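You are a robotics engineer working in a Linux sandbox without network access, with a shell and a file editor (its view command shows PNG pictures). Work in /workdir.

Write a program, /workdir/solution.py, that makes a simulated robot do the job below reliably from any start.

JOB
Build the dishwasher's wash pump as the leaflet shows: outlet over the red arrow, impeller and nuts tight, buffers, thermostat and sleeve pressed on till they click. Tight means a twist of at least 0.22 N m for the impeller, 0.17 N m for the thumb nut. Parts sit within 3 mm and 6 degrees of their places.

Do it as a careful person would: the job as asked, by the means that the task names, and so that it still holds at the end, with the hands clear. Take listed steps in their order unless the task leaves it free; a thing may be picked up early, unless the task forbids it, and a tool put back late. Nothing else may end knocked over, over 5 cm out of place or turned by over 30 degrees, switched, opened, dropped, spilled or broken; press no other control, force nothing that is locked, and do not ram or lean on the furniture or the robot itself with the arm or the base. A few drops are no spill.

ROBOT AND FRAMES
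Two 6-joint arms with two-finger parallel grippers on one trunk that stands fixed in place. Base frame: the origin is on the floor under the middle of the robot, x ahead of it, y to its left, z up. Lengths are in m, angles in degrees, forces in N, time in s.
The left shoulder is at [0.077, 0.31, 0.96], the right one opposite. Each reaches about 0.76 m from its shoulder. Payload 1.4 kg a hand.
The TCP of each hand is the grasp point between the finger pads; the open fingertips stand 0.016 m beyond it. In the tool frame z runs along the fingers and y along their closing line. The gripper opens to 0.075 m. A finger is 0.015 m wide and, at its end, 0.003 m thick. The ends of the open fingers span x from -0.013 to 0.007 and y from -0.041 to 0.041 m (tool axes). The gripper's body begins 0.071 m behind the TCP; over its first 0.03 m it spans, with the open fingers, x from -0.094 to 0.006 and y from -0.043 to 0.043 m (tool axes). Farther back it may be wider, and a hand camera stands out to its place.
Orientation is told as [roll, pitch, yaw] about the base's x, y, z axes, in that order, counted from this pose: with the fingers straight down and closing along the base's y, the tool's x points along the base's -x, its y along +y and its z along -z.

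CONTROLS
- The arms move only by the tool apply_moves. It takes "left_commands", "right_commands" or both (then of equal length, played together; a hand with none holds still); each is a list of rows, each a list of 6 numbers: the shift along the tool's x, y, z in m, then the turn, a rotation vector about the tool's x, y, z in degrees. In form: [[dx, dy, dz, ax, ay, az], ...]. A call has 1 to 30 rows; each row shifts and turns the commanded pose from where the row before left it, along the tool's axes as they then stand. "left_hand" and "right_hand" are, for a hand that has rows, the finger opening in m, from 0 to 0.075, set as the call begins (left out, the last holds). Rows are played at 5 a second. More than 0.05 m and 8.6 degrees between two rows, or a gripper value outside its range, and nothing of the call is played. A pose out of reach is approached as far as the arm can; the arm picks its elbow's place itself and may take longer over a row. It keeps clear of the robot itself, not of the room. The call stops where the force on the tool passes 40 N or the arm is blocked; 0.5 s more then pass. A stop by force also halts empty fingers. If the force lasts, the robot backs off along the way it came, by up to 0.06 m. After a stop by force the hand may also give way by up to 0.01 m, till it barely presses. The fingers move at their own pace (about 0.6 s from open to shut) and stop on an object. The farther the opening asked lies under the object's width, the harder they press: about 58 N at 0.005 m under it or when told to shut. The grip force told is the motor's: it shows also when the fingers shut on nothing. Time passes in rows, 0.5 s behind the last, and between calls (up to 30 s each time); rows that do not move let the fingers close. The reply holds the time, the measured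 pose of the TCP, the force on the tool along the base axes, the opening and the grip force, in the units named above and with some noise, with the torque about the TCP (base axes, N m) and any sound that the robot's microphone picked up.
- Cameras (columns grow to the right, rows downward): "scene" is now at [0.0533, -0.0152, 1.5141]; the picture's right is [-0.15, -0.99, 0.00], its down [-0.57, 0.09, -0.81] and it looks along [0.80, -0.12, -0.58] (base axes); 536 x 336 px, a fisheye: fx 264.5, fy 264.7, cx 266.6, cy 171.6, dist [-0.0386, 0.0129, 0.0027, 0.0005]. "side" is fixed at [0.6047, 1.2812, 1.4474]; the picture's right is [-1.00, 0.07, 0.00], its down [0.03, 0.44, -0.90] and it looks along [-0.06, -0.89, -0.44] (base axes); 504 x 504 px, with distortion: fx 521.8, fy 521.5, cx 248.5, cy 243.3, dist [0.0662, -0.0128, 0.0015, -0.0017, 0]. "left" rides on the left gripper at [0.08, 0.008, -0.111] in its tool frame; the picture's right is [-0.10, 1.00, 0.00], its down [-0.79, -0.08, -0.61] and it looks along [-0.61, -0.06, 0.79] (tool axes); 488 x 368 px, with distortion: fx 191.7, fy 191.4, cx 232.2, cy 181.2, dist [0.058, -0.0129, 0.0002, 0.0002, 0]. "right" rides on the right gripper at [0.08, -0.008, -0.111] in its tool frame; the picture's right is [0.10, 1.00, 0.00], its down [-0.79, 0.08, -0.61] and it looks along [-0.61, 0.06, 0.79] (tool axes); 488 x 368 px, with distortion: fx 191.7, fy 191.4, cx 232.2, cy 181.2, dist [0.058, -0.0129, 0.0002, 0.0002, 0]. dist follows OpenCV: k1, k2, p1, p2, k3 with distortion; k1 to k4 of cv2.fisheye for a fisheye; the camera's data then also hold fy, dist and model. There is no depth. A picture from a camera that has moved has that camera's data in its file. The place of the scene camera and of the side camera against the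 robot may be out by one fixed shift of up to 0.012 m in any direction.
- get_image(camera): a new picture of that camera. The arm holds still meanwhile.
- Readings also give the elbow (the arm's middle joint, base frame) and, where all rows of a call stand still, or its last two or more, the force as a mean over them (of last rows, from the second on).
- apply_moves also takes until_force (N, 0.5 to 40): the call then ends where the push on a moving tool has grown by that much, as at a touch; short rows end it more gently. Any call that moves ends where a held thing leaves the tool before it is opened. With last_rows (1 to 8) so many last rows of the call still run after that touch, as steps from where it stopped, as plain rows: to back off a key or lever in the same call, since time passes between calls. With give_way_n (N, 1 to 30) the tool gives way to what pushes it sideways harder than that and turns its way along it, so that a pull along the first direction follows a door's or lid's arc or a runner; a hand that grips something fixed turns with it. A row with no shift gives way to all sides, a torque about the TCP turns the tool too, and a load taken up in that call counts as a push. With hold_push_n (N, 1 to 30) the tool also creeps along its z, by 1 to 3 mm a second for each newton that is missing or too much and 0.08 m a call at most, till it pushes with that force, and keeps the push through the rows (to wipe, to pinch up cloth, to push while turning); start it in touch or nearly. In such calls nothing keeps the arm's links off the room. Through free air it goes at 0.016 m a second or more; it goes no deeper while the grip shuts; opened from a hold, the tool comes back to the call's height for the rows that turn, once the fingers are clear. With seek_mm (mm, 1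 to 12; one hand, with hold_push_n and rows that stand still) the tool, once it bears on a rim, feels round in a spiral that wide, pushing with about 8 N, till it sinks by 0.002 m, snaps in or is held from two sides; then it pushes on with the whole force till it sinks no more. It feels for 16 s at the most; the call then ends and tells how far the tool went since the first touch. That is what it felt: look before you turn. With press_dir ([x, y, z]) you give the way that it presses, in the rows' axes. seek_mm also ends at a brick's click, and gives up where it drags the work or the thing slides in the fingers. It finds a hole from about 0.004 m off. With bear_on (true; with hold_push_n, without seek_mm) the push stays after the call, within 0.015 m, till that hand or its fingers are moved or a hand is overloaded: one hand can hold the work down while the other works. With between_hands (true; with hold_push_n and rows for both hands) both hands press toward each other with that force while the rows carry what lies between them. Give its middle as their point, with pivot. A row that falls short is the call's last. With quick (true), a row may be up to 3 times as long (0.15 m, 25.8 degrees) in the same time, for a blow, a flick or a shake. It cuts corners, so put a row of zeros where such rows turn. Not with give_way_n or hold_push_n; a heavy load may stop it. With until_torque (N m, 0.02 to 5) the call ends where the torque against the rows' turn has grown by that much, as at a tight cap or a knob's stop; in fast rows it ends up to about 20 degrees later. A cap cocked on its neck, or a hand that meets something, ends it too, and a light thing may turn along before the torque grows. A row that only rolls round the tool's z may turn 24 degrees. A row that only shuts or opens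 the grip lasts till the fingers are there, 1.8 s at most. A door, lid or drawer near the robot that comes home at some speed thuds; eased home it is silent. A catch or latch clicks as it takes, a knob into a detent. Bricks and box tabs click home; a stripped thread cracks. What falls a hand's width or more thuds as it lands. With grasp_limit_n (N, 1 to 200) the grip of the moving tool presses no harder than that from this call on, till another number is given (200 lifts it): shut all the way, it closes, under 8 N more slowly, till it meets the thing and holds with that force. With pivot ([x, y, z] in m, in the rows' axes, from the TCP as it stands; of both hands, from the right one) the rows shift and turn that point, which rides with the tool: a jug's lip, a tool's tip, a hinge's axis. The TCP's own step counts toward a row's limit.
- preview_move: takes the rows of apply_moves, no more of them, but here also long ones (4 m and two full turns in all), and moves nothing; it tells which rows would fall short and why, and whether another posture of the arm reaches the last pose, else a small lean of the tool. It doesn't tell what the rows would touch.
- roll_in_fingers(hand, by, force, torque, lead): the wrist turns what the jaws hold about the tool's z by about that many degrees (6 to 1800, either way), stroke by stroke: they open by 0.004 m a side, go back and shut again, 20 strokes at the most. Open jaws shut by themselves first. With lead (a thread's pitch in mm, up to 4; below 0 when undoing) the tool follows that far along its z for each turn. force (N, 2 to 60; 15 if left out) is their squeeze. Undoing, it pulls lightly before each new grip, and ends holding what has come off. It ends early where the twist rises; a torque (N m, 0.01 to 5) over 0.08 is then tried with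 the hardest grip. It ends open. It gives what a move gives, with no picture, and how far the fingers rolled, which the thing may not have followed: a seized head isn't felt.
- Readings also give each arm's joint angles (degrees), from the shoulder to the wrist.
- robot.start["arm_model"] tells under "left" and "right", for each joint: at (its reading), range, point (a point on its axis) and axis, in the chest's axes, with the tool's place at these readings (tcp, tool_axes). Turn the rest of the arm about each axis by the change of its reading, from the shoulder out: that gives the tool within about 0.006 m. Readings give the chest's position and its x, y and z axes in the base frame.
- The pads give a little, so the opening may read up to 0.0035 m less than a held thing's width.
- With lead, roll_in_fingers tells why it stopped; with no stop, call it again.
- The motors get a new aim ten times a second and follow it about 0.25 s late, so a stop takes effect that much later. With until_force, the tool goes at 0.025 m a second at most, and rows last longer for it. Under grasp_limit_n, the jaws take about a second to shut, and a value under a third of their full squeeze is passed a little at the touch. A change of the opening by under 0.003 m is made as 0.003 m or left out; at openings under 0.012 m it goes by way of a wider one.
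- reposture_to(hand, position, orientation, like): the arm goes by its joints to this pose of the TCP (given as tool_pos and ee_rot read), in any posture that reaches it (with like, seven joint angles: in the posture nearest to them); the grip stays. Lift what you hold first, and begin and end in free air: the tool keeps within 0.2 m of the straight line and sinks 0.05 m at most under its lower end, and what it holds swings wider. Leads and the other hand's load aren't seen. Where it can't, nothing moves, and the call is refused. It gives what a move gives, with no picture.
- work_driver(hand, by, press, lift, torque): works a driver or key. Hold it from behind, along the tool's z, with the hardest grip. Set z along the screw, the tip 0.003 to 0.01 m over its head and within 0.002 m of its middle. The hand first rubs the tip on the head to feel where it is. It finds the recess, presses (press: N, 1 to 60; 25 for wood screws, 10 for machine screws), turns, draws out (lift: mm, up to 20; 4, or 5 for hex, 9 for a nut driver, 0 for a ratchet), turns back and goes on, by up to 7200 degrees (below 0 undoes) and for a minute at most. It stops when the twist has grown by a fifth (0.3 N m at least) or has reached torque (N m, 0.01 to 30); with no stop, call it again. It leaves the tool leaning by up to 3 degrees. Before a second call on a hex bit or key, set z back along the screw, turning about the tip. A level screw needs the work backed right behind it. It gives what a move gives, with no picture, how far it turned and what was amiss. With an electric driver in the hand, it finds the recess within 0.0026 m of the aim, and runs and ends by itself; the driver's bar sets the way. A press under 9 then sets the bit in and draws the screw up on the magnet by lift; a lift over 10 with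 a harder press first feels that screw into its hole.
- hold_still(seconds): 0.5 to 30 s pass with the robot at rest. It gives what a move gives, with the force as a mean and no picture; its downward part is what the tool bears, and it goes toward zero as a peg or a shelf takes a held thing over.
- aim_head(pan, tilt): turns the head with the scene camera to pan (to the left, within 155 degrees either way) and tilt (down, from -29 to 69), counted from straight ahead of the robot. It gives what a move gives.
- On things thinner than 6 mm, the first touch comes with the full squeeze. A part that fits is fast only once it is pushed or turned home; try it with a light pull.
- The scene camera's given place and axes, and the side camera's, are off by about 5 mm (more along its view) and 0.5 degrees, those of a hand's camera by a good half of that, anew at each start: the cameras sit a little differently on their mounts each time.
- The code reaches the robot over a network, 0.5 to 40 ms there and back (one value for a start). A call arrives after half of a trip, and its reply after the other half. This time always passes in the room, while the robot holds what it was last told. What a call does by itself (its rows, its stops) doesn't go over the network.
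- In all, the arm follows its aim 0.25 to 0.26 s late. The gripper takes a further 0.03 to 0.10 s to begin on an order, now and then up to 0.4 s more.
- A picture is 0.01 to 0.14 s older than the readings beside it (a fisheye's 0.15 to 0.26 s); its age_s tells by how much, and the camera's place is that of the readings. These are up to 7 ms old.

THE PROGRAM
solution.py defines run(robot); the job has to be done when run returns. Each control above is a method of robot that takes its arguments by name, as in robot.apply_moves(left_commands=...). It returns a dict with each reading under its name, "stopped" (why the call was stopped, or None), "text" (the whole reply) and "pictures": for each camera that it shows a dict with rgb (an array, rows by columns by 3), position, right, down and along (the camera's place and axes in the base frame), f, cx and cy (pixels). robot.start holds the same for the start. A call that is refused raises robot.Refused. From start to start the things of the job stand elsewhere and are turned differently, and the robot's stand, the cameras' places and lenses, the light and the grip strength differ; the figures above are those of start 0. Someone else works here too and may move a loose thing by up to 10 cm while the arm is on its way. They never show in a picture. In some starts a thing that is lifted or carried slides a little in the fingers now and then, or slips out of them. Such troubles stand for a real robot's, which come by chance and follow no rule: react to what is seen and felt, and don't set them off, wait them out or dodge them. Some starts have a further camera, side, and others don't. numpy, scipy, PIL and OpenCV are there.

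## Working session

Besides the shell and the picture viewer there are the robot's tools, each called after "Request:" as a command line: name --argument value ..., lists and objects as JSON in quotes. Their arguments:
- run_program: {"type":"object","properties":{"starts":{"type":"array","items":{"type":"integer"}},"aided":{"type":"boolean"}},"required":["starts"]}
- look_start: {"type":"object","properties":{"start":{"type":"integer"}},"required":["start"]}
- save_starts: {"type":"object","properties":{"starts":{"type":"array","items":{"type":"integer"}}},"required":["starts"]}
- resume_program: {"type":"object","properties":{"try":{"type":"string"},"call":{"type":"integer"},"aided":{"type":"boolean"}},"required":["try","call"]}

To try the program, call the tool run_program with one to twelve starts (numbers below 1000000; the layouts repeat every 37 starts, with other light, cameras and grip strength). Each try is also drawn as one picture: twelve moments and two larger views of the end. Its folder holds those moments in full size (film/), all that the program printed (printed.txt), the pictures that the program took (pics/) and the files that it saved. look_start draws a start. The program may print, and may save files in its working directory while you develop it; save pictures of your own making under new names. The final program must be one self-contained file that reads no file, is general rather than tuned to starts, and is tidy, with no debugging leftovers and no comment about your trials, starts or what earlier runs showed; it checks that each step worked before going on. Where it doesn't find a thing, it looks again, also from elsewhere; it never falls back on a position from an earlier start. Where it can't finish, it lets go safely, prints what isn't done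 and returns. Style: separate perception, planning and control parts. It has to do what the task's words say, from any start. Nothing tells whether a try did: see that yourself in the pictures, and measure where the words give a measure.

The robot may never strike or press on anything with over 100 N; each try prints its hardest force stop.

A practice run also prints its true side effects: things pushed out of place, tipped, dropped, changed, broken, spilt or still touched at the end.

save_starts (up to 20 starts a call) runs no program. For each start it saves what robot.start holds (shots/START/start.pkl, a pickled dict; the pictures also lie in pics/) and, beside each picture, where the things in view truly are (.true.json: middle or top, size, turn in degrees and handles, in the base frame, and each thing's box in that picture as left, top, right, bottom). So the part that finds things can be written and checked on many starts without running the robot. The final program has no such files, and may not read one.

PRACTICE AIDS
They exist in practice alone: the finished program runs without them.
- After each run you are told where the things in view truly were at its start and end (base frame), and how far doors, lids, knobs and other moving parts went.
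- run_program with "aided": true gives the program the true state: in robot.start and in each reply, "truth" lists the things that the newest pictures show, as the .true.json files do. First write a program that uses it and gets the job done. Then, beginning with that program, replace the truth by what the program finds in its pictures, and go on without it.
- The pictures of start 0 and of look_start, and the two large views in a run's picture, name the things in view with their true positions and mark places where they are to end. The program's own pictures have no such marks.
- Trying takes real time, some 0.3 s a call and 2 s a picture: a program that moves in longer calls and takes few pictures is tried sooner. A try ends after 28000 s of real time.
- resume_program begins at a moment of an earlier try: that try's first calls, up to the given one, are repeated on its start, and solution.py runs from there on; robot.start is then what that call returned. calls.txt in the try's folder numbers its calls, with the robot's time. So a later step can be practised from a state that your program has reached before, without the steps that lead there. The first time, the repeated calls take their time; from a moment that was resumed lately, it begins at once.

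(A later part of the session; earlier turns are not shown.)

```bash
cd /workdir && cat src/d_vision.py src/e_find.py
```

```text
# =============================================================================================
# Perception: fitting the models to pictures
# =============================================================================================

EDGE_SPACING = 2.5  # pixels between sample points
EDGE_CONTRAST = 9.  # colour step per pixel at which an edge counts half
DIRECTIONS = 8
SEEN = .42  # least quality of a fit that is believed
GONE = .27  # merit under which a thing that should show is taken to be elsewhere
Samples = namedtuple('Samples', 'thing points tangents')


def tone(rgb):
    """Brightness, redness and blueness, as logarithms."""
    return np.log(rgb + 12) @ np.float32([[1 / 3, 1, 0], [1 / 3, -1, -1], [1 / 3, 0, 1]])


class View:
    """A picture with its lens, prepared for edge search."""

    def __init__(self, picture, camera):
        self.camera, self.rgb = camera, picture['rgb'].astype(np.float32)
        self.focal = np.array([picture['f'], picture.get('fy', picture['f'])])
        self.centre = np.array([picture['cx'], picture['cy']])
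        self.fisheye = picture.get('model') == 'fisheye'
        self.lens = picture.get('dist', np.zeros(5))
        self.size = np.array(self.rgb.shape[1::-1])
        self.tones, self.responses = tone(self.rgb), {}
        brightness = cv2.GaussianBlur(self.rgb.mean(axis=2), (0, 0), 1.5)
        self.contrast = EDGE_CONTRAST * (.35 + brightness / 170) / self.softness()

    def softness(self, extra=1.5):
        """Width of the picture's edges in pixels, from how little a further blur flattens them."""
        grey = self.rgb.mean(axis=2)
        sharp, soft = (np.hypot(cv2.Sobel(image, -1, 1, 0), cv2.Sobel(image, -1, 0, 1))
                       for image in (grey, cv2.GaussianBlur(grey, (0, 0), extra)))
        crests = (soft > np.percentile(soft, 93)) & (sharp >= cv2.blur(sharp, (3, 3)) * 1.04)
        ratio = np.clip(np.median(soft[crests] / sharp[crests]), .4, .85)
        return extra * ratio / np.sqrt(1 - ratio ** 2)

    def project(self, points):
        """Pixels of points given in the camera's frame."""
        x, y, z = np.moveaxis(points, -1, 0)
        k = self.lens
        if self.fisheye:
            r = np.hypot(x, y) + 1e-9
            angle = np.arctan2(r, z)
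            scale = angle * np.polyval([k[3], k[2], k[1], k[0], 1], angle ** 2) / r
            return np.stack([x * scale, y * scale], -1) * self.focal + self.centre
        a, b = x / np.maximum(z, 1), y / np.maximum(z, 1)
        r2 = np.minimum(a * a + b * b, 4)
        scale = np.polyval([k[4], k[1], k[0], 1], r2) + 2 * k[2] * b + 2 * k[3] * a
        plane = np.stack([a * scale + k[3] * r2, b * scale + k[2] * r2], -1)
        return plane * self.focal + self.centre

    def contains(self, pixels, border=4):
        return np.all((pixels > border) & (pixels < self.size - 1 - border), axis=-1)

    def read(self, image, pixels, blend=cv2.INTER_LINEAR):
        return cv2.remap(image, pixels.astype(np.float32), None, blend,
                         borderMode=cv2.BORDER_REPLICATE)

    def likeness(self, patch):
        """How well each pixel agrees with a patch's colour, from 0 to 1."""
        if patch not in self.responses:
            wanted = tone(np.float32(patch.colour))
            leeway = np.float32([patch.gloss, .05, .07]) + np.float32([0, .2, .22]) * abs(wanted)
            miss = np.sum(np.square((self.tones - wanted) / leeway), axis=-1)
            self.responses[patch] = 1 / (1 + np.square(miss / 6))
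        return self.responses[patch]

    def response(self, blur):
        """How much each pixel looks like an edge, for each direction of its normal."""
        if blur not in self.responses and blur:
            kernel = np.ones((int(blur) * 2 - 1,) * 2, np.uint8)
            self.responses[blur] = np.array([
                cv2.GaussianBlur(cv2.dilate(layer, kernel), (0, 0), blur * .6)
                for layer in self.response(0)])
        elif blur not in self.responses:
            du, dv = (cv2.Sobel(self.rgb, cv2.CV_32F, a, 1 - a) / 8 for a in (1, 0))
            angles = np.arange(DIRECTIONS) * np.pi / DIRECTIONS
            steps = np.array([norm(du * np.float32(np.cos(a)) + dv * np.float32(np.sin(a)))
                              for a in angles])
            steps = np.maximum(steps - np.roll(steps, DIRECTIONS // 2, axis=0), 0)
            around = cv2.GaussianBlur(steps.max(axis=0), (0, 0), 2.5)
            self.responses[0] = steps / (steps + (self.contrast + around) * .6)
        return self.responses[blur]

    def edge_score(self, pixels, normals, blur):
        """Summed edge response for each of several placings of the same sample points."""
        layer = np.round(bearing(normals.T).T / np.pi * DIRECTIONS).astype(int) % DIRECTIONS
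        pixels = np.clip(pixels, 0, self.size - 1) + layer[..., None] * (0, self.size[1])
        return self.read(self.response(blur).reshape(-1, self.size[0]), pixels).sum(axis=1)

    def nearest_edges(self, pixels, normals, width):
        """Distance along each normal to the likeliest edge, and how far to trust it."""
        reach = int(2 * width + 1) + .5
        steps = np.arange(-reach, reach + .1, .5)
        across = pixels[:, None] + steps[:, None] * normals[:, None]
        along = (normals[:, ::-1] * (1, -1))[:, None]
        profile = sum(self.read(self.rgb, across + s * along, cv2.INTER_CUBIC) for s in (-1, 0, 1))
        slope = norm(profile[:, 2:] - profile[:, :-2]) / 3
        before, here, after, steps = slope[:, :-2], slope[:, 1:-1], slope[:, 2:], steps[2:-2]
        contrast = self.read(self.contrast, pixels[None])[0]
        merit = ((here >= before) & (here > after)) * here / (here + 2 * contrast[:, None])
        merit = merit * np.exp(-.5 * (steps / width) ** 2)
        best = np.arange(len(pixels)), merit.argmax(axis=1)
        a, b, c = before[best], here[best], after[best]
        offsets = steps[best[1]] + .5 * np.clip(.5 * (a - c) / (a - 2 * b + c - 1e-9), -1, 1)
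        strength = (merit[best] > 0) * b ** 2 / (b ** 2 + contrast ** 2)
        return offsets, strength / (1 + (offsets / (.8 * width)) ** 2) ** 2


class Fitter:
    """Moves the world's estimate till the models' edges lie on those of one picture."""

    def __init__(self, world, view):
        self.world, self.view = world, view
        self.random = np.random.default_rng(0)

    def hidden(self, points, eye, ignore=None):
        """Which of the points (in the room) are behind a thing or a gripper?"""
        world = self.world
        result = np.zeros(len(points), bool)
        centre = points.mean(axis=0)
        sight, extent = centre - eye, norm(points - centre).max()
        for thing in world.found():
            if thing is not ignore:
                local = inverse(world.pose(thing))
                middle = transform(world.pose(thing), thing.shape.middle) - eye
                miss = norm(middle - sight * np.clip(middle @ sight / (sight @ sight), 0, 1))
                if miss < extent + np.hypot(thing.shape.radius, thing.shape.height / 2):
                    result |= thing.shape.hides(transform(local, points), transform(local, eye))
        for hand in world.hands.values():
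            tool = inverse(world.pose(hand))
            own = self.view.camera.parent is hand
            for hull, shift in gripper_pieces(hand.opening, with_camera=not own):
                local = shift @ tool
                result |= hull.hides(transform(local, points), transform(local, eye), .8)
        return result

    def sample(self, things):
        """The edge points of these things that should be in the picture."""
        world, view = self.world, self.view
        eye, found = world.place(view.camera), []
        for thing in things:
            here = world.pose(thing)
            points, tangents = thing.shape.edges(transform(inverse(here), eye),
                                                 EDGE_SPACING / view.focal[0])
            seen = transform(world.relative(thing, view.camera), points)
            keep = view.contains(view.project(seen)) & (seen[:, 2] > .45 * norm(seen))
            if keep.any() and len(thing.shape.tubes):
                keep[keep] = ~self.hidden(transform(here, points[keep]), eye)
            if keep.sum() >= 8:
                found.append(Samples(thing, points[keep], tangents[keep]))
        return found

    def linearise(self, samples, state):
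        """Pixels and normals of the samples, and their change with each thing's own twist."""
        known, result = {}, []
        camera, camera_slope = self.view.camera.locate(state, known)
        for thing, points, tangents in samples:
            here, slope = thing.locate(state, known)
            points = transform(here, points)
            centre = points.mean(axis=0)
            seen = transform(inverse(camera), points)
            pixels, *shifted = self.view.project(seen + np.r_[[0 * X], camera[:3, :3] * .1][:, None])
            flow = np.stack(shifted, -1) * 10 - pixels[..., None] * 10
            along = np.einsum('nij,nj->ni', flow, tangents @ here[:3, :3].T)
            normals = along[:, ::-1] * (-1, 1) / (norm(along)[:, None] + 1e-9)
            flow = np.concatenate([flow, np.cross((points - centre)[:, None], flow)], axis=2)
            result.append((pixels, normals, flow, twist_at(centre) @ (slope - camera_slope),
                           self.model_error(points - centre, centre - camera[:3, 3])))
        return result

    def model_error(self, offsets, sight):
        """Covariance of the twist by which even a perfect fit of a thing may be off."""
        pixel = norm(sight) / self.view.focal[0]
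        size, direction = np.sqrt(np.mean(norm(offsets) ** 2)), sight / norm(sight)
        depth = (.08 + .08 * pixel) / size * norm(sight)
        error = np.diag(np.repeat([(.05 + .1 * pixel) ** 2, ((.1 + .15 * pixel) / size) ** 2], 3))
        error[:3, :3] += np.outer(direction, direction) * depth ** 2
        return error

    def search(self, samples):
        """The likeliest state within the uncertainty, found without gradients."""
        world, view = self.world, self.view
        pixels, normals, flows, slopes, _ = zip(*self.linearise(samples, world.state))
        slope = np.vstack(slopes)
        shared = world.covariance @ slope.T
        values, vectors = np.linalg.eigh(slope @ shared)
        values, vectors = values[values > 1e-12], vectors[:, values > 1e-12]
        root = vectors * np.sqrt(values)
        flow = np.concatenate([f @ root[6 * k:6 * k + 6] for k, f in enumerate(flows)])
        every = max(1, len(flow) // 250)
        pixels, normals = np.concatenate(pixels)[::every], np.concatenate(normals)[::every]
        flow = flow[::every].reshape(2 * len(pixels), -1)
        _, sizes, modes = np.linalg.svd(flow, full_matrices=False)
        sizes = sizes / np.sqrt(len(pixels))
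        if sizes[0] < .6:
            return world.state
        modes, sizes = modes[sizes > .3][:8], sizes[sizes > .3][:8]
        flow = (flow @ modes.T).T.astype(np.float32)

        def best_of(tries, blur, count):
            moved = pixels + (tries.astype(np.float32) @ flow).reshape(len(tries), -1, 2)
            score = view.edge_score(moved, normals, blur) * every - .5 * norm(tries) ** 2
            return tries[np.argsort(-score)[:count]]

        blur = next((b for b in (1, 2, 3) if np.prod(np.maximum(2.5 * sizes / b, 1)) < 3000), 5)
        count = int(np.clip(np.prod(np.maximum(3 * sizes / blur, 1)), 60, 5000))
        tries = self.random.normal(size=(count, len(sizes))) * np.minimum(sizes / blur, 1.25)
        tries = best_of(np.r_[tries, 0 * tries[:1]], blur, 16)
        for blur, step in [(b, b) for b in (5, 3, 3, 2, 2, 1, 1) if b <= blur] + [(0, .6), (0, .35)]:
            noise = self.random.normal(size=(len(tries), 20, len(sizes)))
            noise[:, 0] = 0
            near = tries[:, None] + noise * np.minimum(.7 * step / sizes, .7)
            tries = best_of(near.reshape(-1, len(sizes)), blur, 12)
        return world.state + shared @ (vectors / np.sqrt(values)) @ (tries[0] @ modes)

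    def fit(self, things):
        """Updates the world; returns the quality (0 to 1) of each thing that is in view."""
        world = self.world
        samples = self.sample(things)
        if not samples:
            return {}
        prior, state = world.state, self.search(samples)
        if state is not prior:
            world.state, world.known = state, {}
            samples = self.sample(things) or samples
            world.state, world.known = prior, {}
        for width in (1.6, 1.3, 1.1, 1., 1.):
            size = 6 * len(samples)
            information, pull, slopes, quality = np.zeros((size, size)), np.zeros(size), [], {}
            for k, (pixels, normals, flow, slope, error) in enumerate(self.linearise(samples, state)):
                offsets, weights = self.view.nearest_edges(pixels, normals, width)
                quality[samples[k].thing] = weights.mean()
                weights *= np.clip((weights.mean() - SEEN) / .12 + .7, 0, 1) / .4 ** 2
                rows = np.einsum('ni,nij->nj', normals, flow)
                block, own = rows.T @ (rows * weights[:, None]), slice(6 * k, 6 * k + 6)
                damping = np.linalg.inv(np.eye(6) + block @ error)
                information[own, own] = damping @ block
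                pull[own] = damping @ rows.T @ (weights * offsets)
                slopes.append(slope)
            slope = np.vstack(slopes)
            shared = world.covariance @ slope.T
            gain = shared @ np.linalg.inv(np.eye(size) + information @ slope @ shared)
            state = prior + gain @ (pull + information @ slope @ (state - prior))
        world.correct(state, world.covariance - gain @ information @ shared.T)
        return quality


def find_bench(world, view, cell=6.):
    """Places the bench, and the trays on it, by the two green patches that the head sees."""
    xs, ys = np.arange(0, 1000, cell), np.arange(-900, 900, cell)
    grid = np.stack(np.meshgrid(xs, ys, TABLE_HEIGHT + TRAY_FLOOR, indexing='ij'), -1)[:, :, 0]
    pixels = view.project(transform(inverse(world.pose(view.camera)), grid))
    red, green, blue = np.moveaxis(view.read(view.rgb, pixels), -1, 0)
    greenness = (green - np.maximum(red, blue)) / (green + 10)
    greenness = np.clip((greenness - .02) / .07, 0, 1) * view.contains(pixels)
    patch = np.stack(np.meshgrid(np.arange(-45, 46), np.arange(-85, 86), 0, indexing='ij'), -1)
    best, found = .2, None
    for turn in np.arange(-20, 21, 2) * DEG:
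        points = patch[:, :, 0] @ rotation(Z * turn) * cell
        trays = sum(np.all(abs(points - middle)[..., :2] < TRAY_HALF, axis=-1)
                    for middle in TRAYS.values())
        score = cv2.filter2D(greenness.astype(np.float32), -1, (trays * 2. - 1) / trays.sum(),
                             borderType=cv2.BORDER_CONSTANT)
        i, j = np.unravel_index(score.argmax(), score.shape)
        if score[i, j] > best:
            best, found = score[i, j], pose((xs[i], ys[j], TABLE_HEIGHT), rotation(Z * turn))
    if found is not None:
        world.put(world.bench, None, found, spread(12, 0, 0, 1.5))
        for tray in world.trays:
            world.put(tray, world.bench, pose(TRAYS[tray.name]), spread(4, .05, .02, .5))
        Fitter(world, view).fit(world.trays)
    return found is not None


def resting_ways(name):
    """Groups of poses in which a part may rest over a spot; those of a group differ by a turn."""
    shape = SHAPES[name]
    if name == 'thermostat':
        lying = pose(Z * shape.radius, rotation(Y * 90 * DEG)) @ pose(-Z * PAINT[name][0].height)
        return [[turned(Z * a * DEG) @ lying for a in range(0, 360, 20)], [pose(Z)]]
    if name == 'gasket':
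        return [[pose(Z * GASKET_RAILS)], [pose()]]
    return [[turned(Z * a * DEG) for a in range(0, 360 // shape.folds if shape.folds else 1, 12)]]


class Finder(Fitter):
    """Finds things in one picture, and judges whether they are where they are believed to be."""

    RANGE = 480.

    def pixels_of(self, points):
        return self.view.project(transform(inverse(self.world.pose(self.view.camera)), points))

    def colour_match(self, thing):
        """How well the picture has the thing's colours where they should show."""
        world, view, matches = self.world, self.view, []
        for patch in PAINT.get(thing.name, ()):
            points = transform(world.pose(thing), ring(patch.radius, patch.height))
            pixels = self.pixels_of(points)
            shown = view.contains(pixels) & ~self.hidden(points, world.place(view.camera), thing)
            if shown.sum() > 2:
                matches.append(view.read(view.likeness(patch), pixels[shown][None]).mean())
        return np.mean(matches) if matches else 1.

    def share_in_view(self, thing):
        world = self.world
        cloud = thing.shape.cloud[::len(thing.shape.cloud) // 60 + 1]
        points, eye = transform(world.pose(thing), cloud), world.place(self.view.camera)
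        seen = transform(inverse(world.pose(self.view.camera)), points)
        return np.mean(self.view.contains(self.view.project(seen)) & (seen[:, 2] > .45 * norm(seen))
                       & (norm(seen) < self.RANGE) & ~self.hidden(points, eye, thing))

    def merit(self, thing):
        """Fits a thing with all that rides on it; how believable the result is, from 0 to 1."""
        quality = self.fit(self.world.family(thing)).get(thing, 0)
        return quality * (.4 + .6 * self.colour_match(thing))

    def best_fit(self, thing, guesses, deviation):
        """Tries poses in the room for a thing; the best merit with its pose. Changes nothing."""
        world, before, results = self.world, self.world.snapshot(), [(0, None)]
        for guess in guesses:
            world.lay(thing, guess, deviation)
            merit = self.merit(thing) * min(1, self.share_in_view(thing) + .35)
            results.append((merit, world.pose(thing)))
            world.restore(before)
        return max(results, key=lambda result: result[0])

    def free_spots(self, cell=2.5):
        """Places on the bench and the trays that are in the picture and near enough."""
        world = self.world
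        grid = np.stack(np.meshgrid(np.arange(TABLE_FRONT, LEAFLET_FOOT, cell),
                                    np.arange(-TABLE_SIDE, TABLE_SIDE, cell), 0), -1).reshape(-1, 3)
        spots = transform(world.pose(world.bench), grid)
        seen = transform(inverse(world.pose(self.view.camera)), spots)
        spots = spots[(norm(seen) < self.RANGE) & (seen[:, 2] > .45 * norm(seen))]
        spots = spots[self.view.contains(self.pixels_of(spots))]
        for thing in world.found():
            if thing.name in PAINT and thing.parent is world.bench:
                spots = spots[norm((spots - world.place(thing))[:, :2]) > .8 * thing.shape.radius]
        spots[:, 2] = world.support_height(spots)
        return spots

    def likely_spots(self, name, rest, spots, count):
        """The spots where a part's colour and the edge of its rim show best."""
        view, patch = self.view, PAINT[name][0]
        likeness = cv2.dilate(view.likeness(patch), np.ones((2, 2), np.uint8))
        points = spots[:, None] + transform(rest, ring(patch.radius, patch.height))
        colour = np.zeros(0)
        for batch in np.array_split(points, len(points) // 30000 + 1):
            colour = np.r_[colour, view.read(likeness, self.pixels_of(batch)).mean(axis=1)]
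        chosen = np.argsort(-colour)[:20000]
        chosen = chosen[colour[chosen] > .35]
        spots, score = spots[chosen], colour[chosen]
        if len(spots) and tilt_of(rest) < .1:
            tube = min(SHAPES[name].tubes, key=lambda t: abs(t.top - patch.height)
                       + 9 * (not t.inner <= patch.radius <= t.outer))
            rim = self.pixels_of(spots[:, None] + transform(rest, ring(tube.outer, tube.top, 24)))
            along = np.roll(rim, 1, axis=1) - np.roll(rim, -1, axis=1)
            score = score * view.edge_score(rim, along[..., ::-1] * (1, -1), 1) / 24
        best = []
        while len(best) < count and len(spots) and score.max() > .17:
            best.append(spots[score.argmax()])
            apart = norm(spots - best[-1]) > 12
            spots, score = spots[apart], score[apart]
        return best

    def likely_turns(self, thing, poses):
        """Of poses that differ by a turn, the few that agree best with the picture."""
        world, before, scores = self.world, self.world.snapshot(), []
        for guess in poses if len(poses) > 2 else ():
            world.lay(thing, guess, np.zeros(6))
            lines = self.linearise(self.sample([thing]), world.state)
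            scores.append(self.colour_match(thing) * sum(
                self.view.edge_score(pixels[None], normals, 2)[0] / len(pixels)
                for pixels, normals, *_ in lines))
        world.restore(before)
        return [poses[k] for k in np.argsort(scores)[-2 - len(poses) // 8:]] or poses

    def on_rim(self, thing, place):
        """Could a part at this place be lying partly on a tray's rim?"""
        return abs(self.world.tray_margin(place) - 1.5) < thing.shape.radius + 1.5

    def candidates(self, thing, spots):
        for poses in resting_ways(thing.name):
            for spot in self.likely_spots(thing.name, poses[0], spots, 2 + 2 * PARTS.count(thing.name)):
                guesses = self.likely_turns(thing, [pose(spot) @ rest for rest in poses])
                deviation = spread(3, .3, .3, 8 * (len(poses) > 1))
                merit, there = self.best_fit(thing, guesses, deviation)
                if thing.shape.radius < 25 and self.on_rim(thing, spot):
                    tilted, other = self.best_fit(thing, [raised(g, 3) for g in guesses],
                                                  deviation + spread(1, 3, 15, 0))
                    if tilted > merit + .05:
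                        merit, there, deviation = tilted - .05, other, deviation + spread(1, 3, 10, 0)
                if merit > SEEN:
                    yield merit, thing.name, there, deviation

    def find(self, things):
        """Looks for these lost parts; each place goes to the kind that explains it best."""
        world, spots = self.world, self.free_spots()
        kinds = {thing.name: thing for thing in things}
        found = [c for thing in kinds.values() if len(spots) for c in self.candidates(thing, spots)]
        for merit, name, there, deviation in sorted(found, key=lambda c: -c[0]):
            thing = next((t for t in things if t.name == name and t.parent is None), None)
            if thing and not self.overlaps(SHAPES[name], there):
                before = world.snapshot()
                world.lay(thing, there, deviation)
                if self.merit(thing) * min(1, self.share_in_view(thing) + .35) < SEEN:
                    world.restore(before)
                elif name == 'housing':
                    self.check_outlet(thing)

    def check_outlet(self, housing):
        """Only the outlet and the socket tell apart the three ways that the housing's lugs fit."""
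        world, local, before = self.world, housing.local, self.world.snapshot()
        merits = []
        for turn in (0, 120, 240):
            housing.local, world.known = local @ turned(Z * turn * DEG), {}
            merits.append(self.merit(housing))
            world.restore(before)
        note('outlet', np.array(merits))
        housing.local, world.known = local @ turned(Z * np.argmax(merits) * 120 * DEG), {}

    def find_motor(self):
        """Looks for the motor all over the mat."""
        world = self.world
        guesses = [world.pose(world.bench) @ pose((x, y, 0))
                   for x in range(-120, 61, 30) for y in range(-60, 61, 30)]
        self.RANGE = np.inf
        merit, there = self.best_fit(world.motor, guesses, spread(12, .05, .02, 5))
        note('motor', merit, there[:3, 3] - world.place(world.bench))
        if merit > SEEN:
            world.lay(world.motor, there, spread(5, .05, .02, 2))
            self.fit(world.family(world.motor))
        return merit > SEEN

    def overlaps(self, shape, there):
        world, middle = self.world, transform(there, shape.middle)
        local = transform(inverse(world.pose(world.motor)), middle)
        return (world.motor.parent is not None and np.all(abs(local[:2]) < BASE_HALF)) or any(
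            norm((transform(world.pose(other), other.shape.middle) - middle)[:2])
            < .8 * (min(shape.radius, 46) + min(other.shape.radius, 46))
            for other in world.parts if other.parent is world.bench)

    def refit(self, thing, merit):
        """Lets a thing that may have been nudged or have slipped settle anew, if that fits better."""
        world, before = self.world, self.world.snapshot()
        if thing is world.motor or thing.parent is world.bench:
            world.loosen(thing, spread(7, .2, .1, 3 if thing.shape.radius > 40 else 12))
        else:
            world.loosen(thing, spread(3, 3, 5, 5))
        better = self.merit(thing)
        if better > max(merit + .08, SEEN):
            note('refit', thing.name, merit, better)
            return better
        world.restore(before)
        return merit

    def update(self, wanted=()):
        """Fits all things in view and looks for the parts that are not where they were.
        Returns the merit of each thing that shows well enough to be judged."""
        world, camera = self.world, self.view.camera
        hand = camera.parent
        if isinstance(hand, Hand) and hand.opening > FULL_OPENING - .5:
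            self.fit([hand.fingers])
        shown = [sample.thing for sample in self.sample(world.found())]
        doubts = {thing: world.doubt(thing, camera) for thing in shown}
        resting = [thing for thing in shown if not isinstance(thing.parent, Hand)]
        surest = min((doubts[thing] for thing in resting), default=0)
        anchors = [thing for thing in resting if doubts[thing] < 1.5 * surest + .7]
        quality = self.fit(anchors)
        for thing in sorted(set(shown) - set(anchors), key=doubts.get):
            quality.update(self.fit([thing]))
        merits = {}
        for thing in quality:
            if self.share_in_view(thing) > (.3 if thing in wanted else .7):
                merits[thing] = quality[thing] * (.4 + .6 * self.colour_match(thing))
                if thing in wanted and thing.name == 'housing' and thing.parent is world.bench:
                    self.check_outlet(thing)
                if thing in wanted or merits[thing] < SEEN and thing.parent is world.bench:
                    merits[thing] = self.refit(thing, merits[thing])
        for thing in world.parts:
            if thing.parent is world.bench and thing in merits:
                thing.misses = thing.misses + 1 if merits[thing] < GONE else 0
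                if thing.misses > (thing not in wanted):
                    note('lost', thing.name, merits[thing])
                    thing.parent, thing.misses = None, 0
                    self.find([thing])
        return merits
```

```bash
cd /workdir && cat src/f_plan.py src/g_control.py
```

```text
# =============================================================================================
# Planning: grips, viewpoints and routes that the arms can reach without touching anything
# =============================================================================================

PINCH = np.array([2., 0, 16.5])  # the point between the fingertips that is set on a part's axis
# How a part is held: its width, the fingertips' height on it, the squeeze (N), and how far to
# the side of its axis the fingers close.
Hold = namedtuple('Hold', 'width tip squeeze aside', defaults=(0.,))
HOLDS = {
    'motor': Hold(7.7, 62, 50), 'buffer': Hold(22, 4, 40), 'capacitor': Hold(28, 34, 25),
    'slinger': Hold(15.4, 3, 15), 'seal plate': Hold(29.6, 5.3, 40), 'seal seat': Hold(20, 6.8, 25),
    'spring seal': Hold(23, 4, 20), 'impeller': Hold(52, 4, 25), 'gasket': Hold(4.5, -.8, 10, 43),
    'heater tube': Hold(72, 17, 30), 'guide ring': Hold(70, 5, 20), 'housing': Hold(28.8, 55, 50),
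    'nut': Hold(25, 5, 25), 'sleeve': Hold(34, 6, 10), 'thermostat': Hold(14, 19, 35),
    'clamp ring': Hold(44, 2.5, 15),
}
LEANS = np.array([15, 8, 22, 29, 36, 42]) * DEG
HEADINGS = np.arange(0, 360, 15) * DEG
LEAST_GAP, LEAST_MARGIN, TRAVEL_GAP, ARM_GAP = 2., 4., 14., 15.
HOVER = 45.  # height from which a hand comes straight down on its work
ROW_SHIFT, ROW_TURN = 46., 8.2 * DEG
NO_POINTS = np.empty((0, 3))
TRUNK = np.array([(-10, 0, z, 125) for z in range(700, 1200, 60)], float)

# Where a part is to go: its pose on a base, the heights above that at which it is threaded onto
# or into something, how far the hand must be free to turn it there, and the height from which
# it has to slide home by itself because the fingers find no room.
Seat = namedtuple('Seat', 'base local gates twist drop', defaults=((), 0., 0.))
Plan = namedtuple('Plan', 'score side grip seat')


def opening_for(name, gap):
    return min(HOLDS[name].width + 2 * gap, FULL_OPENING)


def grip_on(name, heading, lean, aside=0.):
    """A tool pose in the frame of an upright part."""
    tips = pose(Z * (HOLDS[name].tip + 4.5 * abs(np.sin(lean))), hand_axes(heading, lean))
    return tips @ pose(Y * aside - PINCH)


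def grips_on(name, there):
    """Tool poses in the frame of a part that rests at this pose. Grips under one key differ
    only by a turn that leaves the part looking the same."""
    hold, folds = HOLDS[name], SHAPES[name].folds
    if tilt_of(there) > 60 * DEG:
        middle = pose(transform(there, Z * hold.tip) - 5.2 * Z)
        for way, lean in itertools.product((1, -1), range(-30, 45, 10)):
            tips = middle @ pose(axes=hand_axes(bearing(way * there[:3, 2]), lean * DEG))
            yield (way, lean), inverse(there) @ raised(tips, 5 * abs(np.sin(lean * DEG))) @ pose(-PINCH)
        return
    for heading, lean, aside in itertools.product(HEADINGS, LEANS, {hold.aside, -hold.aside}):
        kind = round(heading / DEG) % (360 // folds) if folds else 0
        yield (kind, lean, aside), grip_on(name, heading, lean, aside)


def stations(length):
    """Shares of a way that is `length` rows long, with short steps at both ends."""
    result, left = [], length
    for stride in itertools.chain((.12, .45), itertools.repeat(.9)):
        if result and left < .03:
            break
        result.insert(0, left)
        left -= stride
    return np.array([result[0] / 3] * bool(result[0] > .45) + result) / length


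def rows_between(a, b):
    gap = difference(b, a)
    return max(norm(gap[:3]) / ROW_SHIFT, norm(gap[3:]) / ROW_TURN, 1e-6)


def arm_balls(side, q, opening):
    """Balls (x, y, z, radius) that enclose an arm."""
    tool, places, _ = chain(side, q)
    links = np.r_[np.linspace(places[1], places[2], 5), np.linspace(places[2], places[3], 7),
                  places[4:5]]
    hand = np.array([(-44, 0, -120, 42), (88, 0, -117, 30), (40, 0, -120, 24)] + [
        (x, way * y, z, r) for way in (1, -1) for x, y, z, r in (
            (-18, 30, -68, 34), (-68, 30, -64, 36), (-18, opening / 2 + 4, -28, 26),
            (-3, opening / 2, 4, 14))])
    return np.r_[np.c_[links, np.full(len(links), 44.)], np.c_[transform(tool, hand[:, :3]), hand[:, 3]]]


def gap_between(balls, others):
    return np.min(norm(balls[:, None, :3] - others[:, :3]) - balls[:, 3:] - others[:, 3])


class Obstacles:
    """The things on the bench as a cloud of points, with the table and the leaflet."""

    def __init__(self, world, ignore=()):
        self.world = world
        self.points = np.concatenate([NO_POINTS] + [
            transform(world.pose(thing), thing.shape.cloud) for thing in world.found()
            if thing not in ignore and not isinstance(thing.parent, Hand)])

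    def gap(self, tool, pieces, load=NO_POINTS, fingertips=0.):
        """The least distance to anything from hulls and a load's points that ride with the tool.
        The fingertips may come nearer to the table by the given length."""
        world, load = self.world, transform(tool, load)
        corners = np.concatenate([transform(tool @ inverse(shift), hull.corners)
                                  for hull, shift in pieces] + [load])
        above = corners[:, 2] - world.support_height(corners)
        above[norm(transform(inverse(tool), corners)[:, ::2] - PINCH[::2]) < 12] += fingertips
        x, y, z = transform(inverse(world.pose(world.bench)), corners).T
        leaflet = np.max([LEAFLET_FOOT + .15 * z - x, abs(y) - LEAFLET_SIDE, z - LEAFLET_TOP], axis=0)
        near = self.points[np.all((self.points > corners.min(axis=0) - 30)
                                  & (self.points < corners.max(axis=0) + 30), axis=1)]
        gap = min(above.min(), leaflet.min(), 30, cloud_gap(near, tool, pieces))
        if len(load) and len(near):
            gap = min(gap, cKDTree(near).query(load, distance_upper_bound=30)[0].min() - 2)
        return gap


def cloud_gap(points, tool, pieces):
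    local = transform(inverse(tool), points)
    return min(hull.distance(transform(shift, local)).min(initial=99) for hull, shift in pieces)


class Planner:
    """Chooses how to do each move; it moves nothing."""

    def __init__(self, world):
        self.world = world

    def body(self, side):
        """The hulls of a hand as it is now, and the points of what it holds."""
        hand = self.world.hands[side]
        load = [transform(thing.local, thing.shape.cloud[::3])
                for thing in self.world.things if thing.parent is hand]
        return gripper_pieces(hand.opening), np.concatenate([NO_POINTS] + load)

    def margin(self, side, tools):
        """How far the poses lie within the arm's reach and clear of the trunk."""
        least = np.inf
        for tool in tools:
            q, margin = self.world.joints_for(side, tool)
            least = min(least, margin)
            if least < LEAST_MARGIN:
                break
            least = min(least, gap_between(arm_balls(side, q, 50)[12:], TRUNK))
        return least

    def pose_score(self, side, name, grip, there, obstacles, rise, gap):
        """How good it is to hold a part that is at this pose; None if it can't be done."""
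        tool = there @ grip
        margin = self.margin(side, [tool, raised(tool, rise)])
        if margin < LEAST_MARGIN:
            return None
        pieces = gripper_pieces(opening_for(name, gap))
        room = min(obstacles.gap(raised(tool, 2.5), pieces, fingertips=8), obstacles.gap(raised(tool, 20), pieces),
                   cloud_gap(SHAPES[name].cloud, grip, pieces) + 4 * (name != 'motor'))
        if room < LEAST_GAP:
            return None
        return 3 * np.log(min(room, 10)) + 1.5 * np.log(min(margin, 25))

    def placing(self, side, name, grip, seat, obstacles):
        """The best of a seat's equivalent turns for a part held with this grip."""
        folds, best = SHAPES[name].folds, (None, None)
        if tilt_of(seat.local) > .1 or name == 'motor':
            turns = [0]
        elif folds and seat.base is not self.world.bench:
            turns = np.arange(folds) * 2 * np.pi / folds
        else:
            turns = HEADINGS
        above, rise = self.world.pose(seat.base), max(seat.gates, default=0) + 20 - seat.drop
        for turn in turns:
            local = seat.local @ turned(Z * turn)
            scores = []
            for twist in np.linspace(0, seat.twist, 1 + int(abs(seat.twist) / .5)):
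                there = raised(above @ local @ turned(Z * twist), seat.drop)
                scores.append(self.pose_score(side, name, grip, there, obstacles, rise, 3))
                if scores[-1] is None:
                    break
            if scores[-1] is not None:
                tool = above @ local @ grip
                score = min(scores) - .8 * abs(self.world.joints_for(side, tool)[0][4:]).sum()
                if best[0] is None or score > best[0]:
                    best = score, seat._replace(local=local)
        return best

    def transfer(self, thing, there, seat, sides=SIGN):
        """The best way for one hand to bring a part from this pose to a seat, or None."""
        obstacles, plans = Obstacles(self.world, [thing]), []
        for side in sides:
            picks = {}
            for key, grip in grips_on(thing.name, there):
                score = self.pose_score(side, thing.name, grip, there, obstacles, HOVER, 6)
                if score is not None:
                    score -= .8 * abs(self.world.joints_for(side, there @ grip)[0][4:]).sum()
                    score -= 7 * abs(tilt_of(-there @ grip) - LEANS[0])
                    if key not in picks or score > picks[key][0]:
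                        picks[key] = score, grip
            for score, grip in picks.values():
                there_score, chosen = self.placing(side, thing.name, grip, seat, obstacles)
                if chosen:
                    plans.append(Plan(score + there_score, side, grip, chosen))
        return max(plans, key=lambda plan: plan.score, default=None)

    def free_places(self, thing, towards):
        """Clear, level places on the bench for a part, those nearest to a point first."""
        world = self.world
        grid = np.stack(np.meshgrid(np.arange(TABLE_FRONT, LEAFLET_FOOT, 10.),
                                    np.arange(-450, 451, 10.), 0), -1).reshape(-1, 3)
        grid = grid[grid[:, 0] > TABLE_FRONT + thing.shape.radius + 12]
        spots, radius = transform(world.pose(world.bench), grid), thing.shape.radius
        spots[:, 2] = world.support_height(spots)
        others = Obstacles(world, [thing] + world.trays).points[:, :2]
        room = cKDTree(others).query(spots[:, :2])[0] - radius
        off_motor = np.max(abs(transform(inverse(world.pose(world.motor)), spots)[:, :2]) - BASE_HALF, axis=1)
        free = (room > 12) & (off_motor > radius + 12) & (abs(world.tray_margin(spots)) > radius + 14)
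        spots, cost = spots[free], (norm((spots - towards)[:, :2]) - 3 * np.minimum(room, 40))[free]
        while len(spots):
            best = spots[cost.argmin()]
            yield best
            apart = norm(spots - best) > 45
            spots, cost = spots[apart], cost[apart]

    def detour(self, thing, seat):
        """A move to a free place from which the part can go on to its seat, or None."""
        world, there = self.world, self.world.pose(thing)
        ways = resting_ways(thing.name)
        rests = ways[0][::3] if tilt_of(there) > 60 * DEG else ways[-1][:1]
        for towards in ((330, 0, 0), (380, 260, 0), (380, -260, 0)):
            for spot in itertools.islice(self.free_places(thing, towards), 4):
                for rest in rests:
                    local = inverse(world.pose(world.bench)) @ pose(spot) @ rest
                    if tilt_of(there) > 60 * DEG:
                        spin = np.arctan2(there[2, 1], there[2, 0]) - np.arctan2(local[2, 1], local[2, 0])
                        local = local @ turned(-Z * spin)
                    plan = self.transfer(thing, there, Seat(world.bench, local))
                    if plan and self.transfer(thing, world.pose(world.bench) @ plan.seat.local, seat):
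                        return plan
        return None

    def straight(self, side, start, goal, pace=1.):
        """Joint path along a straight line between two true tool poses."""
        solved = [self.world.joints_for(side, between(start, goal, share))
                  for share in stations(rows_between(start, goal) / pace)]
        if min(margin for _, margin in solved) < -6:
            raise Trouble('a pose is out of reach')
        return [q for q, _ in solved]

    def swing(self, side, start, goal):
        """Joint path on which all joints turn in step."""
        tools = [forward(side, q) for q in np.linspace(start, goal, 7)]
        length = 6 * max(rows_between(a, b) for a, b in zip(tools, tools[1:]))
        return [start + share * (goal - start) for share in stations(length)]

    def arms_gap(self, side, q):
        other = self.world.hands[OTHER[side]]
        return gap_between(arm_balls(side, q, self.world.hands[side].opening),
                           arm_balls(other.side, other.q, other.opening))

    def keep_apart(self, paths):
        """Do the arms stay clear of each other when they follow their paths together?"""
        if len(paths) < 2:
            return True
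        balls = [[arm_balls(side, q, FULL_OPENING) for q in path] for side, path in paths.items()]
        return all(gap_between(*(own[min(k, len(own) - 1)] for own in balls)) > ARM_GAP
                   for k in range(max(map(len, balls))))

    def above(self, side, tool, level):
        """The pose at a higher level over a tool pose, drawn in or out as the arm's reach asks."""
        inward = polar(1, bearing(shoulder(side) - tool[:3, 3]))
        lifted = raised(tool, max(level - tool[2, 3], 0))
        for shift in (0, 10, -10, 20, -20, 35, -35, 50, -50) if level > tool[2, 3] + HOVER else (0,):
            if self.world.joints_for(side, pose(inward * shift) @ lifted)[1] > -4 * (not shift):
                return pose(inward * shift) @ lifted
        return None

    def route(self, side, goal):
        """Joint path up, across and down to a tool pose, as low as is safe; None if none is."""
        world, hand = self.world, self.world.hands[side]
        start, body, obstacles = world.pose(hand), self.body(side), Obstacles(world)
        apart = min(ARM_GAP, self.arms_gap(side, hand.q) - 1)
        roomiest = LEAST_GAP + 2, None
        for level in min(start[2, 3], goal[2, 3]) + np.r_[0:301:25]:
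            ends = [self.above(side, end, level) for end in (start, goal)]
            if ends[0] is None or ends[1] is None:
                continue
            first, last = (world.joints_for(side, end)[0] for end in ends)
            across, room = np.linspace(first, last, int(2 * rows_between(*ends)) + 2), np.inf
            for q in across[np.argsort(np.arange(len(across)) * .618 % 1)][::-1]:
                room = min(room, obstacles.gap(world.tool_at(side, q), *body))
                if room <= roomiest[0]:
                    break
            else:
                up = self.straight(side, start, ends[0]) if ends[0][2, 3] > start[2, 3] else []
                down = self.straight(side, ends[1], goal) if ends[1][2, 3] > goal[2, 3] else []
                path = up + self.swing(side, first, last) + down
                if all(self.arms_gap(side, q) > apart for q in path):
                    roomiest = room, path
                    if room > TRAVEL_GAP:
                        break
        return roomiest[1]

    def aimed(self, side, target, distance, heading, lean, ahead=14 * DEG, aside=0., roll=0.):
        """The tool pose in which the hand's camera has the target at the given angles from z."""
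        axes = hand_axes(heading, lean) @ rotation(Z * roll)
        sight = axes @ rotation(X * aside) @ rotation(-Y * ahead) @ Z
        return pose(target - distance * sight - axes @ self.world.cameras[side].local[:3, 3], axes)

    def viewpoint(self, side, target, distance, turn=0.):
        """A pose from which a hand's camera looks at the target as steeply as it can."""
        obstacles, body = Obstacles(self.world), self.body(side)
        heading = .6 * bearing(target - shoulder(side)) + turn
        for farther, lean in itertools.product((0, 50, 100), np.arange(0, 65, 5) * DEG):
            tool = self.aimed(side, target, distance + farther, heading, lean)
            if self.margin(side, [tool]) > 8 and obstacles.gap(tool, *body) > 25:
                return tool
        return None

    def lookout(self, side, thing, tools):
        """A pose from which one hand watches what the other holds; `tools` are the poses that
        the other hand takes in its work, the most delicate one first."""
        world, worker = self.world, self.world.hands[OTHER[side]]
        joints = [world.joints_for(worker.side, tool)[0] for tool in tools]
        balls = np.concatenate([arm_balls(worker.side, q, worker.opening + 10) for q in joints])
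        there = tools[0] @ inverse(world.pose(worker)) @ world.pose(thing)
        target = there[:3, 3]
        own_sight = target - transform(tools[0], world.cameras[worker.side].local[:3, 3])
        radial, now = bearing(target - shoulder(side)), world.pose(world.hands[side])
        choices = [(now, 1.15)] + [
            (self.aimed(side, target, distance, radial + turn * DEG, lean * DEG, 8 * DEG,
                        aside * DEG, roll * DEG), 1.)
            for distance, turn, lean, (aside, roll) in itertools.product(
                (175, 210, 250, 310), range(-75, 76, 25), (25, 42, 58),
                ((0, 0), (30, 0), (-30, 0), (0, 60), (0, -60)))]
        ranked = []
        for tool, bonus in choices:
            q, margin = world.joints_for(side, tool)
            if margin > 6 and gap_between(arm_balls(side, q, FULL_OPENING), np.r_[balls, TRUNK[:1]]) > ARM_GAP + 8:
                sight = target - transform(tool, world.cameras[side].local[:3, 3])
                crossing = norm(np.cross(sight, own_sight)) / norm(sight) / norm(own_sight)
                ranked.append((bonus * crossing * 200 / norm(sight), tool))
        obstacles, pieces, best = Obstacles(world), gripper_pieces(FULL_OPENING), (.15, None)
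        for score, tool in sorted(ranked, key=lambda r: -r[0]):
            if score > best[0] and self.margin(side, [tool]) > 6 and obstacles.gap(tool, pieces) > 20:
                camera = tool @ world.cameras[side].local
                shown = self.share_shown(thing.shape, there, camera, [
                    (tools[0], gripper_pieces(worker.opening)), (tool, gripper_pieces(FULL_OPENING, False))])
                best = max(best, (score * shown, tool), key=lambda r: r[0])
        return best[1]

    @staticmethod
    def share_shown(shape, there, camera, grippers):
        """How much of a part's edges a camera would see past the grippers."""
        eye = transform(inverse(there), camera[:3, 3])
        points = shape.edges(eye, .02)[0]
        points = transform(there, points[~shape.hides(points, eye)])
        seen = transform(inverse(camera), points)
        shown = np.all(abs(seen[:, :2]) < seen[:, 2:] * (1.05, .82), axis=1)
        for tool, pieces in grippers:
            for hull, shift in pieces:
                local = shift @ inverse(tool)
                shown &= ~hull.hides(transform(local, points), transform(local, camera[:3, 3]), .8)
        return shown.mean()


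# =============================================================================================
# Control: joint moves that make up for friction and softness
# =============================================================================================

ROWS_PER_CALL = 30
FRICTION = np.array([.3, .8, .7, .5, .4, .4]) * DEG  # how far each joint trails its aim
STIFFNESS = np.array([1.25, 1.25, 1.25, .29, .29, .29]) / DEG  # N m per radian


class Arm:
    """One arm's readings and aims, as joint angles."""

    def __init__(self, side, reply):
        self.side = side
        self.q = self.aim = reported_joints(reply, side)
        self.trail = {-1: -FRICTION.copy(), 1: FRICTION.copy()}
        self.sense = np.zeros(6)

    def expected_trail(self, sense):
        return np.where(sense > 0, self.trail[1], self.trail[-1])

    def aims_along(self, path):
        """Aims under which the joints follow a path; also which way each joint moved last."""
        aim, last, sense, aims = self.aim, self.q, np.zeros(6), []
        for q in path:
            moving = abs(q - last) > .03 * DEG
            sense = np.where(moving, np.sign(q - last), sense)
            last = np.where(moving, q, last)
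            aim = np.where(sense != 0, last + self.expected_trail(sense), aim)
            aims.append(aim)
        return aims, sense

    def learn_trail(self, sense):
        """After a move through free air, how far the joints trail shows their friction."""
        surprise = np.clip(self.aim - self.q - self.expected_trail(sense), -.4 * DEG, .4 * DEG)
        for way, trail in self.trail.items():
            trail += surprise * np.where(sense == way, .7, .15) * (sense != 0)

    def lead_for(self, force, point):
        """How far the aims must lie ahead for the tool to push with a force at a point."""
        return jacobian(self.side, self.q, point)[:3].T @ force / 1000 / STIFFNESS

    def rows_to(self, aims):
        """Rows of apply_moves that lead through the aims."""
        rows, last = [], forward(self.side, self.aim)
        for aim in aims:
            goal = forward(self.side, aim)
            gap = difference(goal, last)
            count = int(max(norm(gap[:3]) / 49.5, norm(gap[3:]) / (8.55 * DEG))) + 1
            for step in [between(last, goal, (k + 1) / count) for k in range(count)]:
                change = inverse(last) @ step
                rows.append(np.r_[change[:3, 3] / 1000, rotation_vector(change[:3, :3]) / DEG])
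                last = step
            self.aim = aim
        return [row.tolist() for row in rows]


class Rig:
    """The robot's controls; every reply is passed on to the world's estimate."""

    def __init__(self, robot, world):
        self.robot, self.world = robot, world
        self.arms = {side: Arm(side, robot.start) for side in SIGN}
        self.reply, self.clicks = robot.start, 0
        self.take(robot.start)

    def take(self, reply):
        self.reply = reply
        self.clicks += 'click' in reply.get('text', '')
        for side, arm in self.arms.items():
            q = reported_joints(reply, side)
            arm.sense = np.where(abs(q - arm.q) > .15 * DEG, np.sign(q - arm.q), arm.sense)
            arm.q = q
            self.world.joints_moved(side, q, arm.sense, reply[side + '_grip_width'] * 1000)
        return reply

    def play(self, aims, **options):
        """Plays aims for one arm or both."""
        rows = {side: self.arms[side].rows_to(aims[side]) for side in aims}
        length = max(map(len, rows.values()))
        for first in range(0, length, ROWS_PER_CALL):
            commands = {side + '_commands': (own + [[0.] * 6] * (length - len(own)))
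                        [first:first + ROWS_PER_CALL] for side, own in rows.items()}
            reply = self.take(self.robot.apply_moves(**commands, **options))
            if reply['stopped'] or any('out of reach' in key for key in reply):
                note('cut', reply['stopped'], [(k, v) for k, v in reply.items() if 'reach' in k])
                for side in aims:
                    self.settle_aim(side)
                raise Trouble('a move was cut short: %s' % (reply['stopped'] or 'out of reach'))

    def glide(self, paths, free=True, opening=None):
        """Moves along joint paths; `free` says that nothing can be in the way."""
        plans = {side: self.arms[side].aims_along(path) for side, path in paths.items()}
        options = {} if opening is None else {side + '_hand': opening / 1000 for side in paths}
        self.play({side: aims for side, (aims, _) in plans.items()}, **options)
        for side, (_, sense) in plans.items() if free else ():
            self.arms[side].learn_trail(sense)

    def settle_aim(self, side):
        """Makes the robot's own aim equal to the one kept here."""
        arm = self.arms[side]
        tool = forward(side, arm.q)
        angles = Rotation.from_matrix(tool[:3, :3] @ FINGERS_DOWN).as_euler('xyz', degrees=True)
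        arm.aim = arm.q
        try:
            self.take(self.robot.reposture_to(hand=side, position=(tool[:3, 3] / 1000).tolist(),
                                              orientation=angles.tolist()))
        except self.robot.Refused:
            pass

    def grip(self, side, opening, squeeze=None):
        """Sets the fingers' opening and returns the one that they reach."""
        options = {side + '_hand': opening / 1000}
        if squeeze:
            options['grasp_limit_n'] = squeeze
        self.play({side: [self.arms[side].aim] * 2}, **options)
        return self.world.hands[side].opening

    def force(self, side):
        """The push on the tool, as a mean if the last rows stood still."""
        return np.array(self.reply.get(side + '_mean force', self.reply[side + '_ft_force']))

    def picture(self, name):
        picture = self.robot.get_image(camera=name)['pictures'][name]
        camera = self.world.cameras[name]
        if name == 'scene':
            camera.local, self.world.known = reported_camera(picture), {}
        return View(picture, camera)
```

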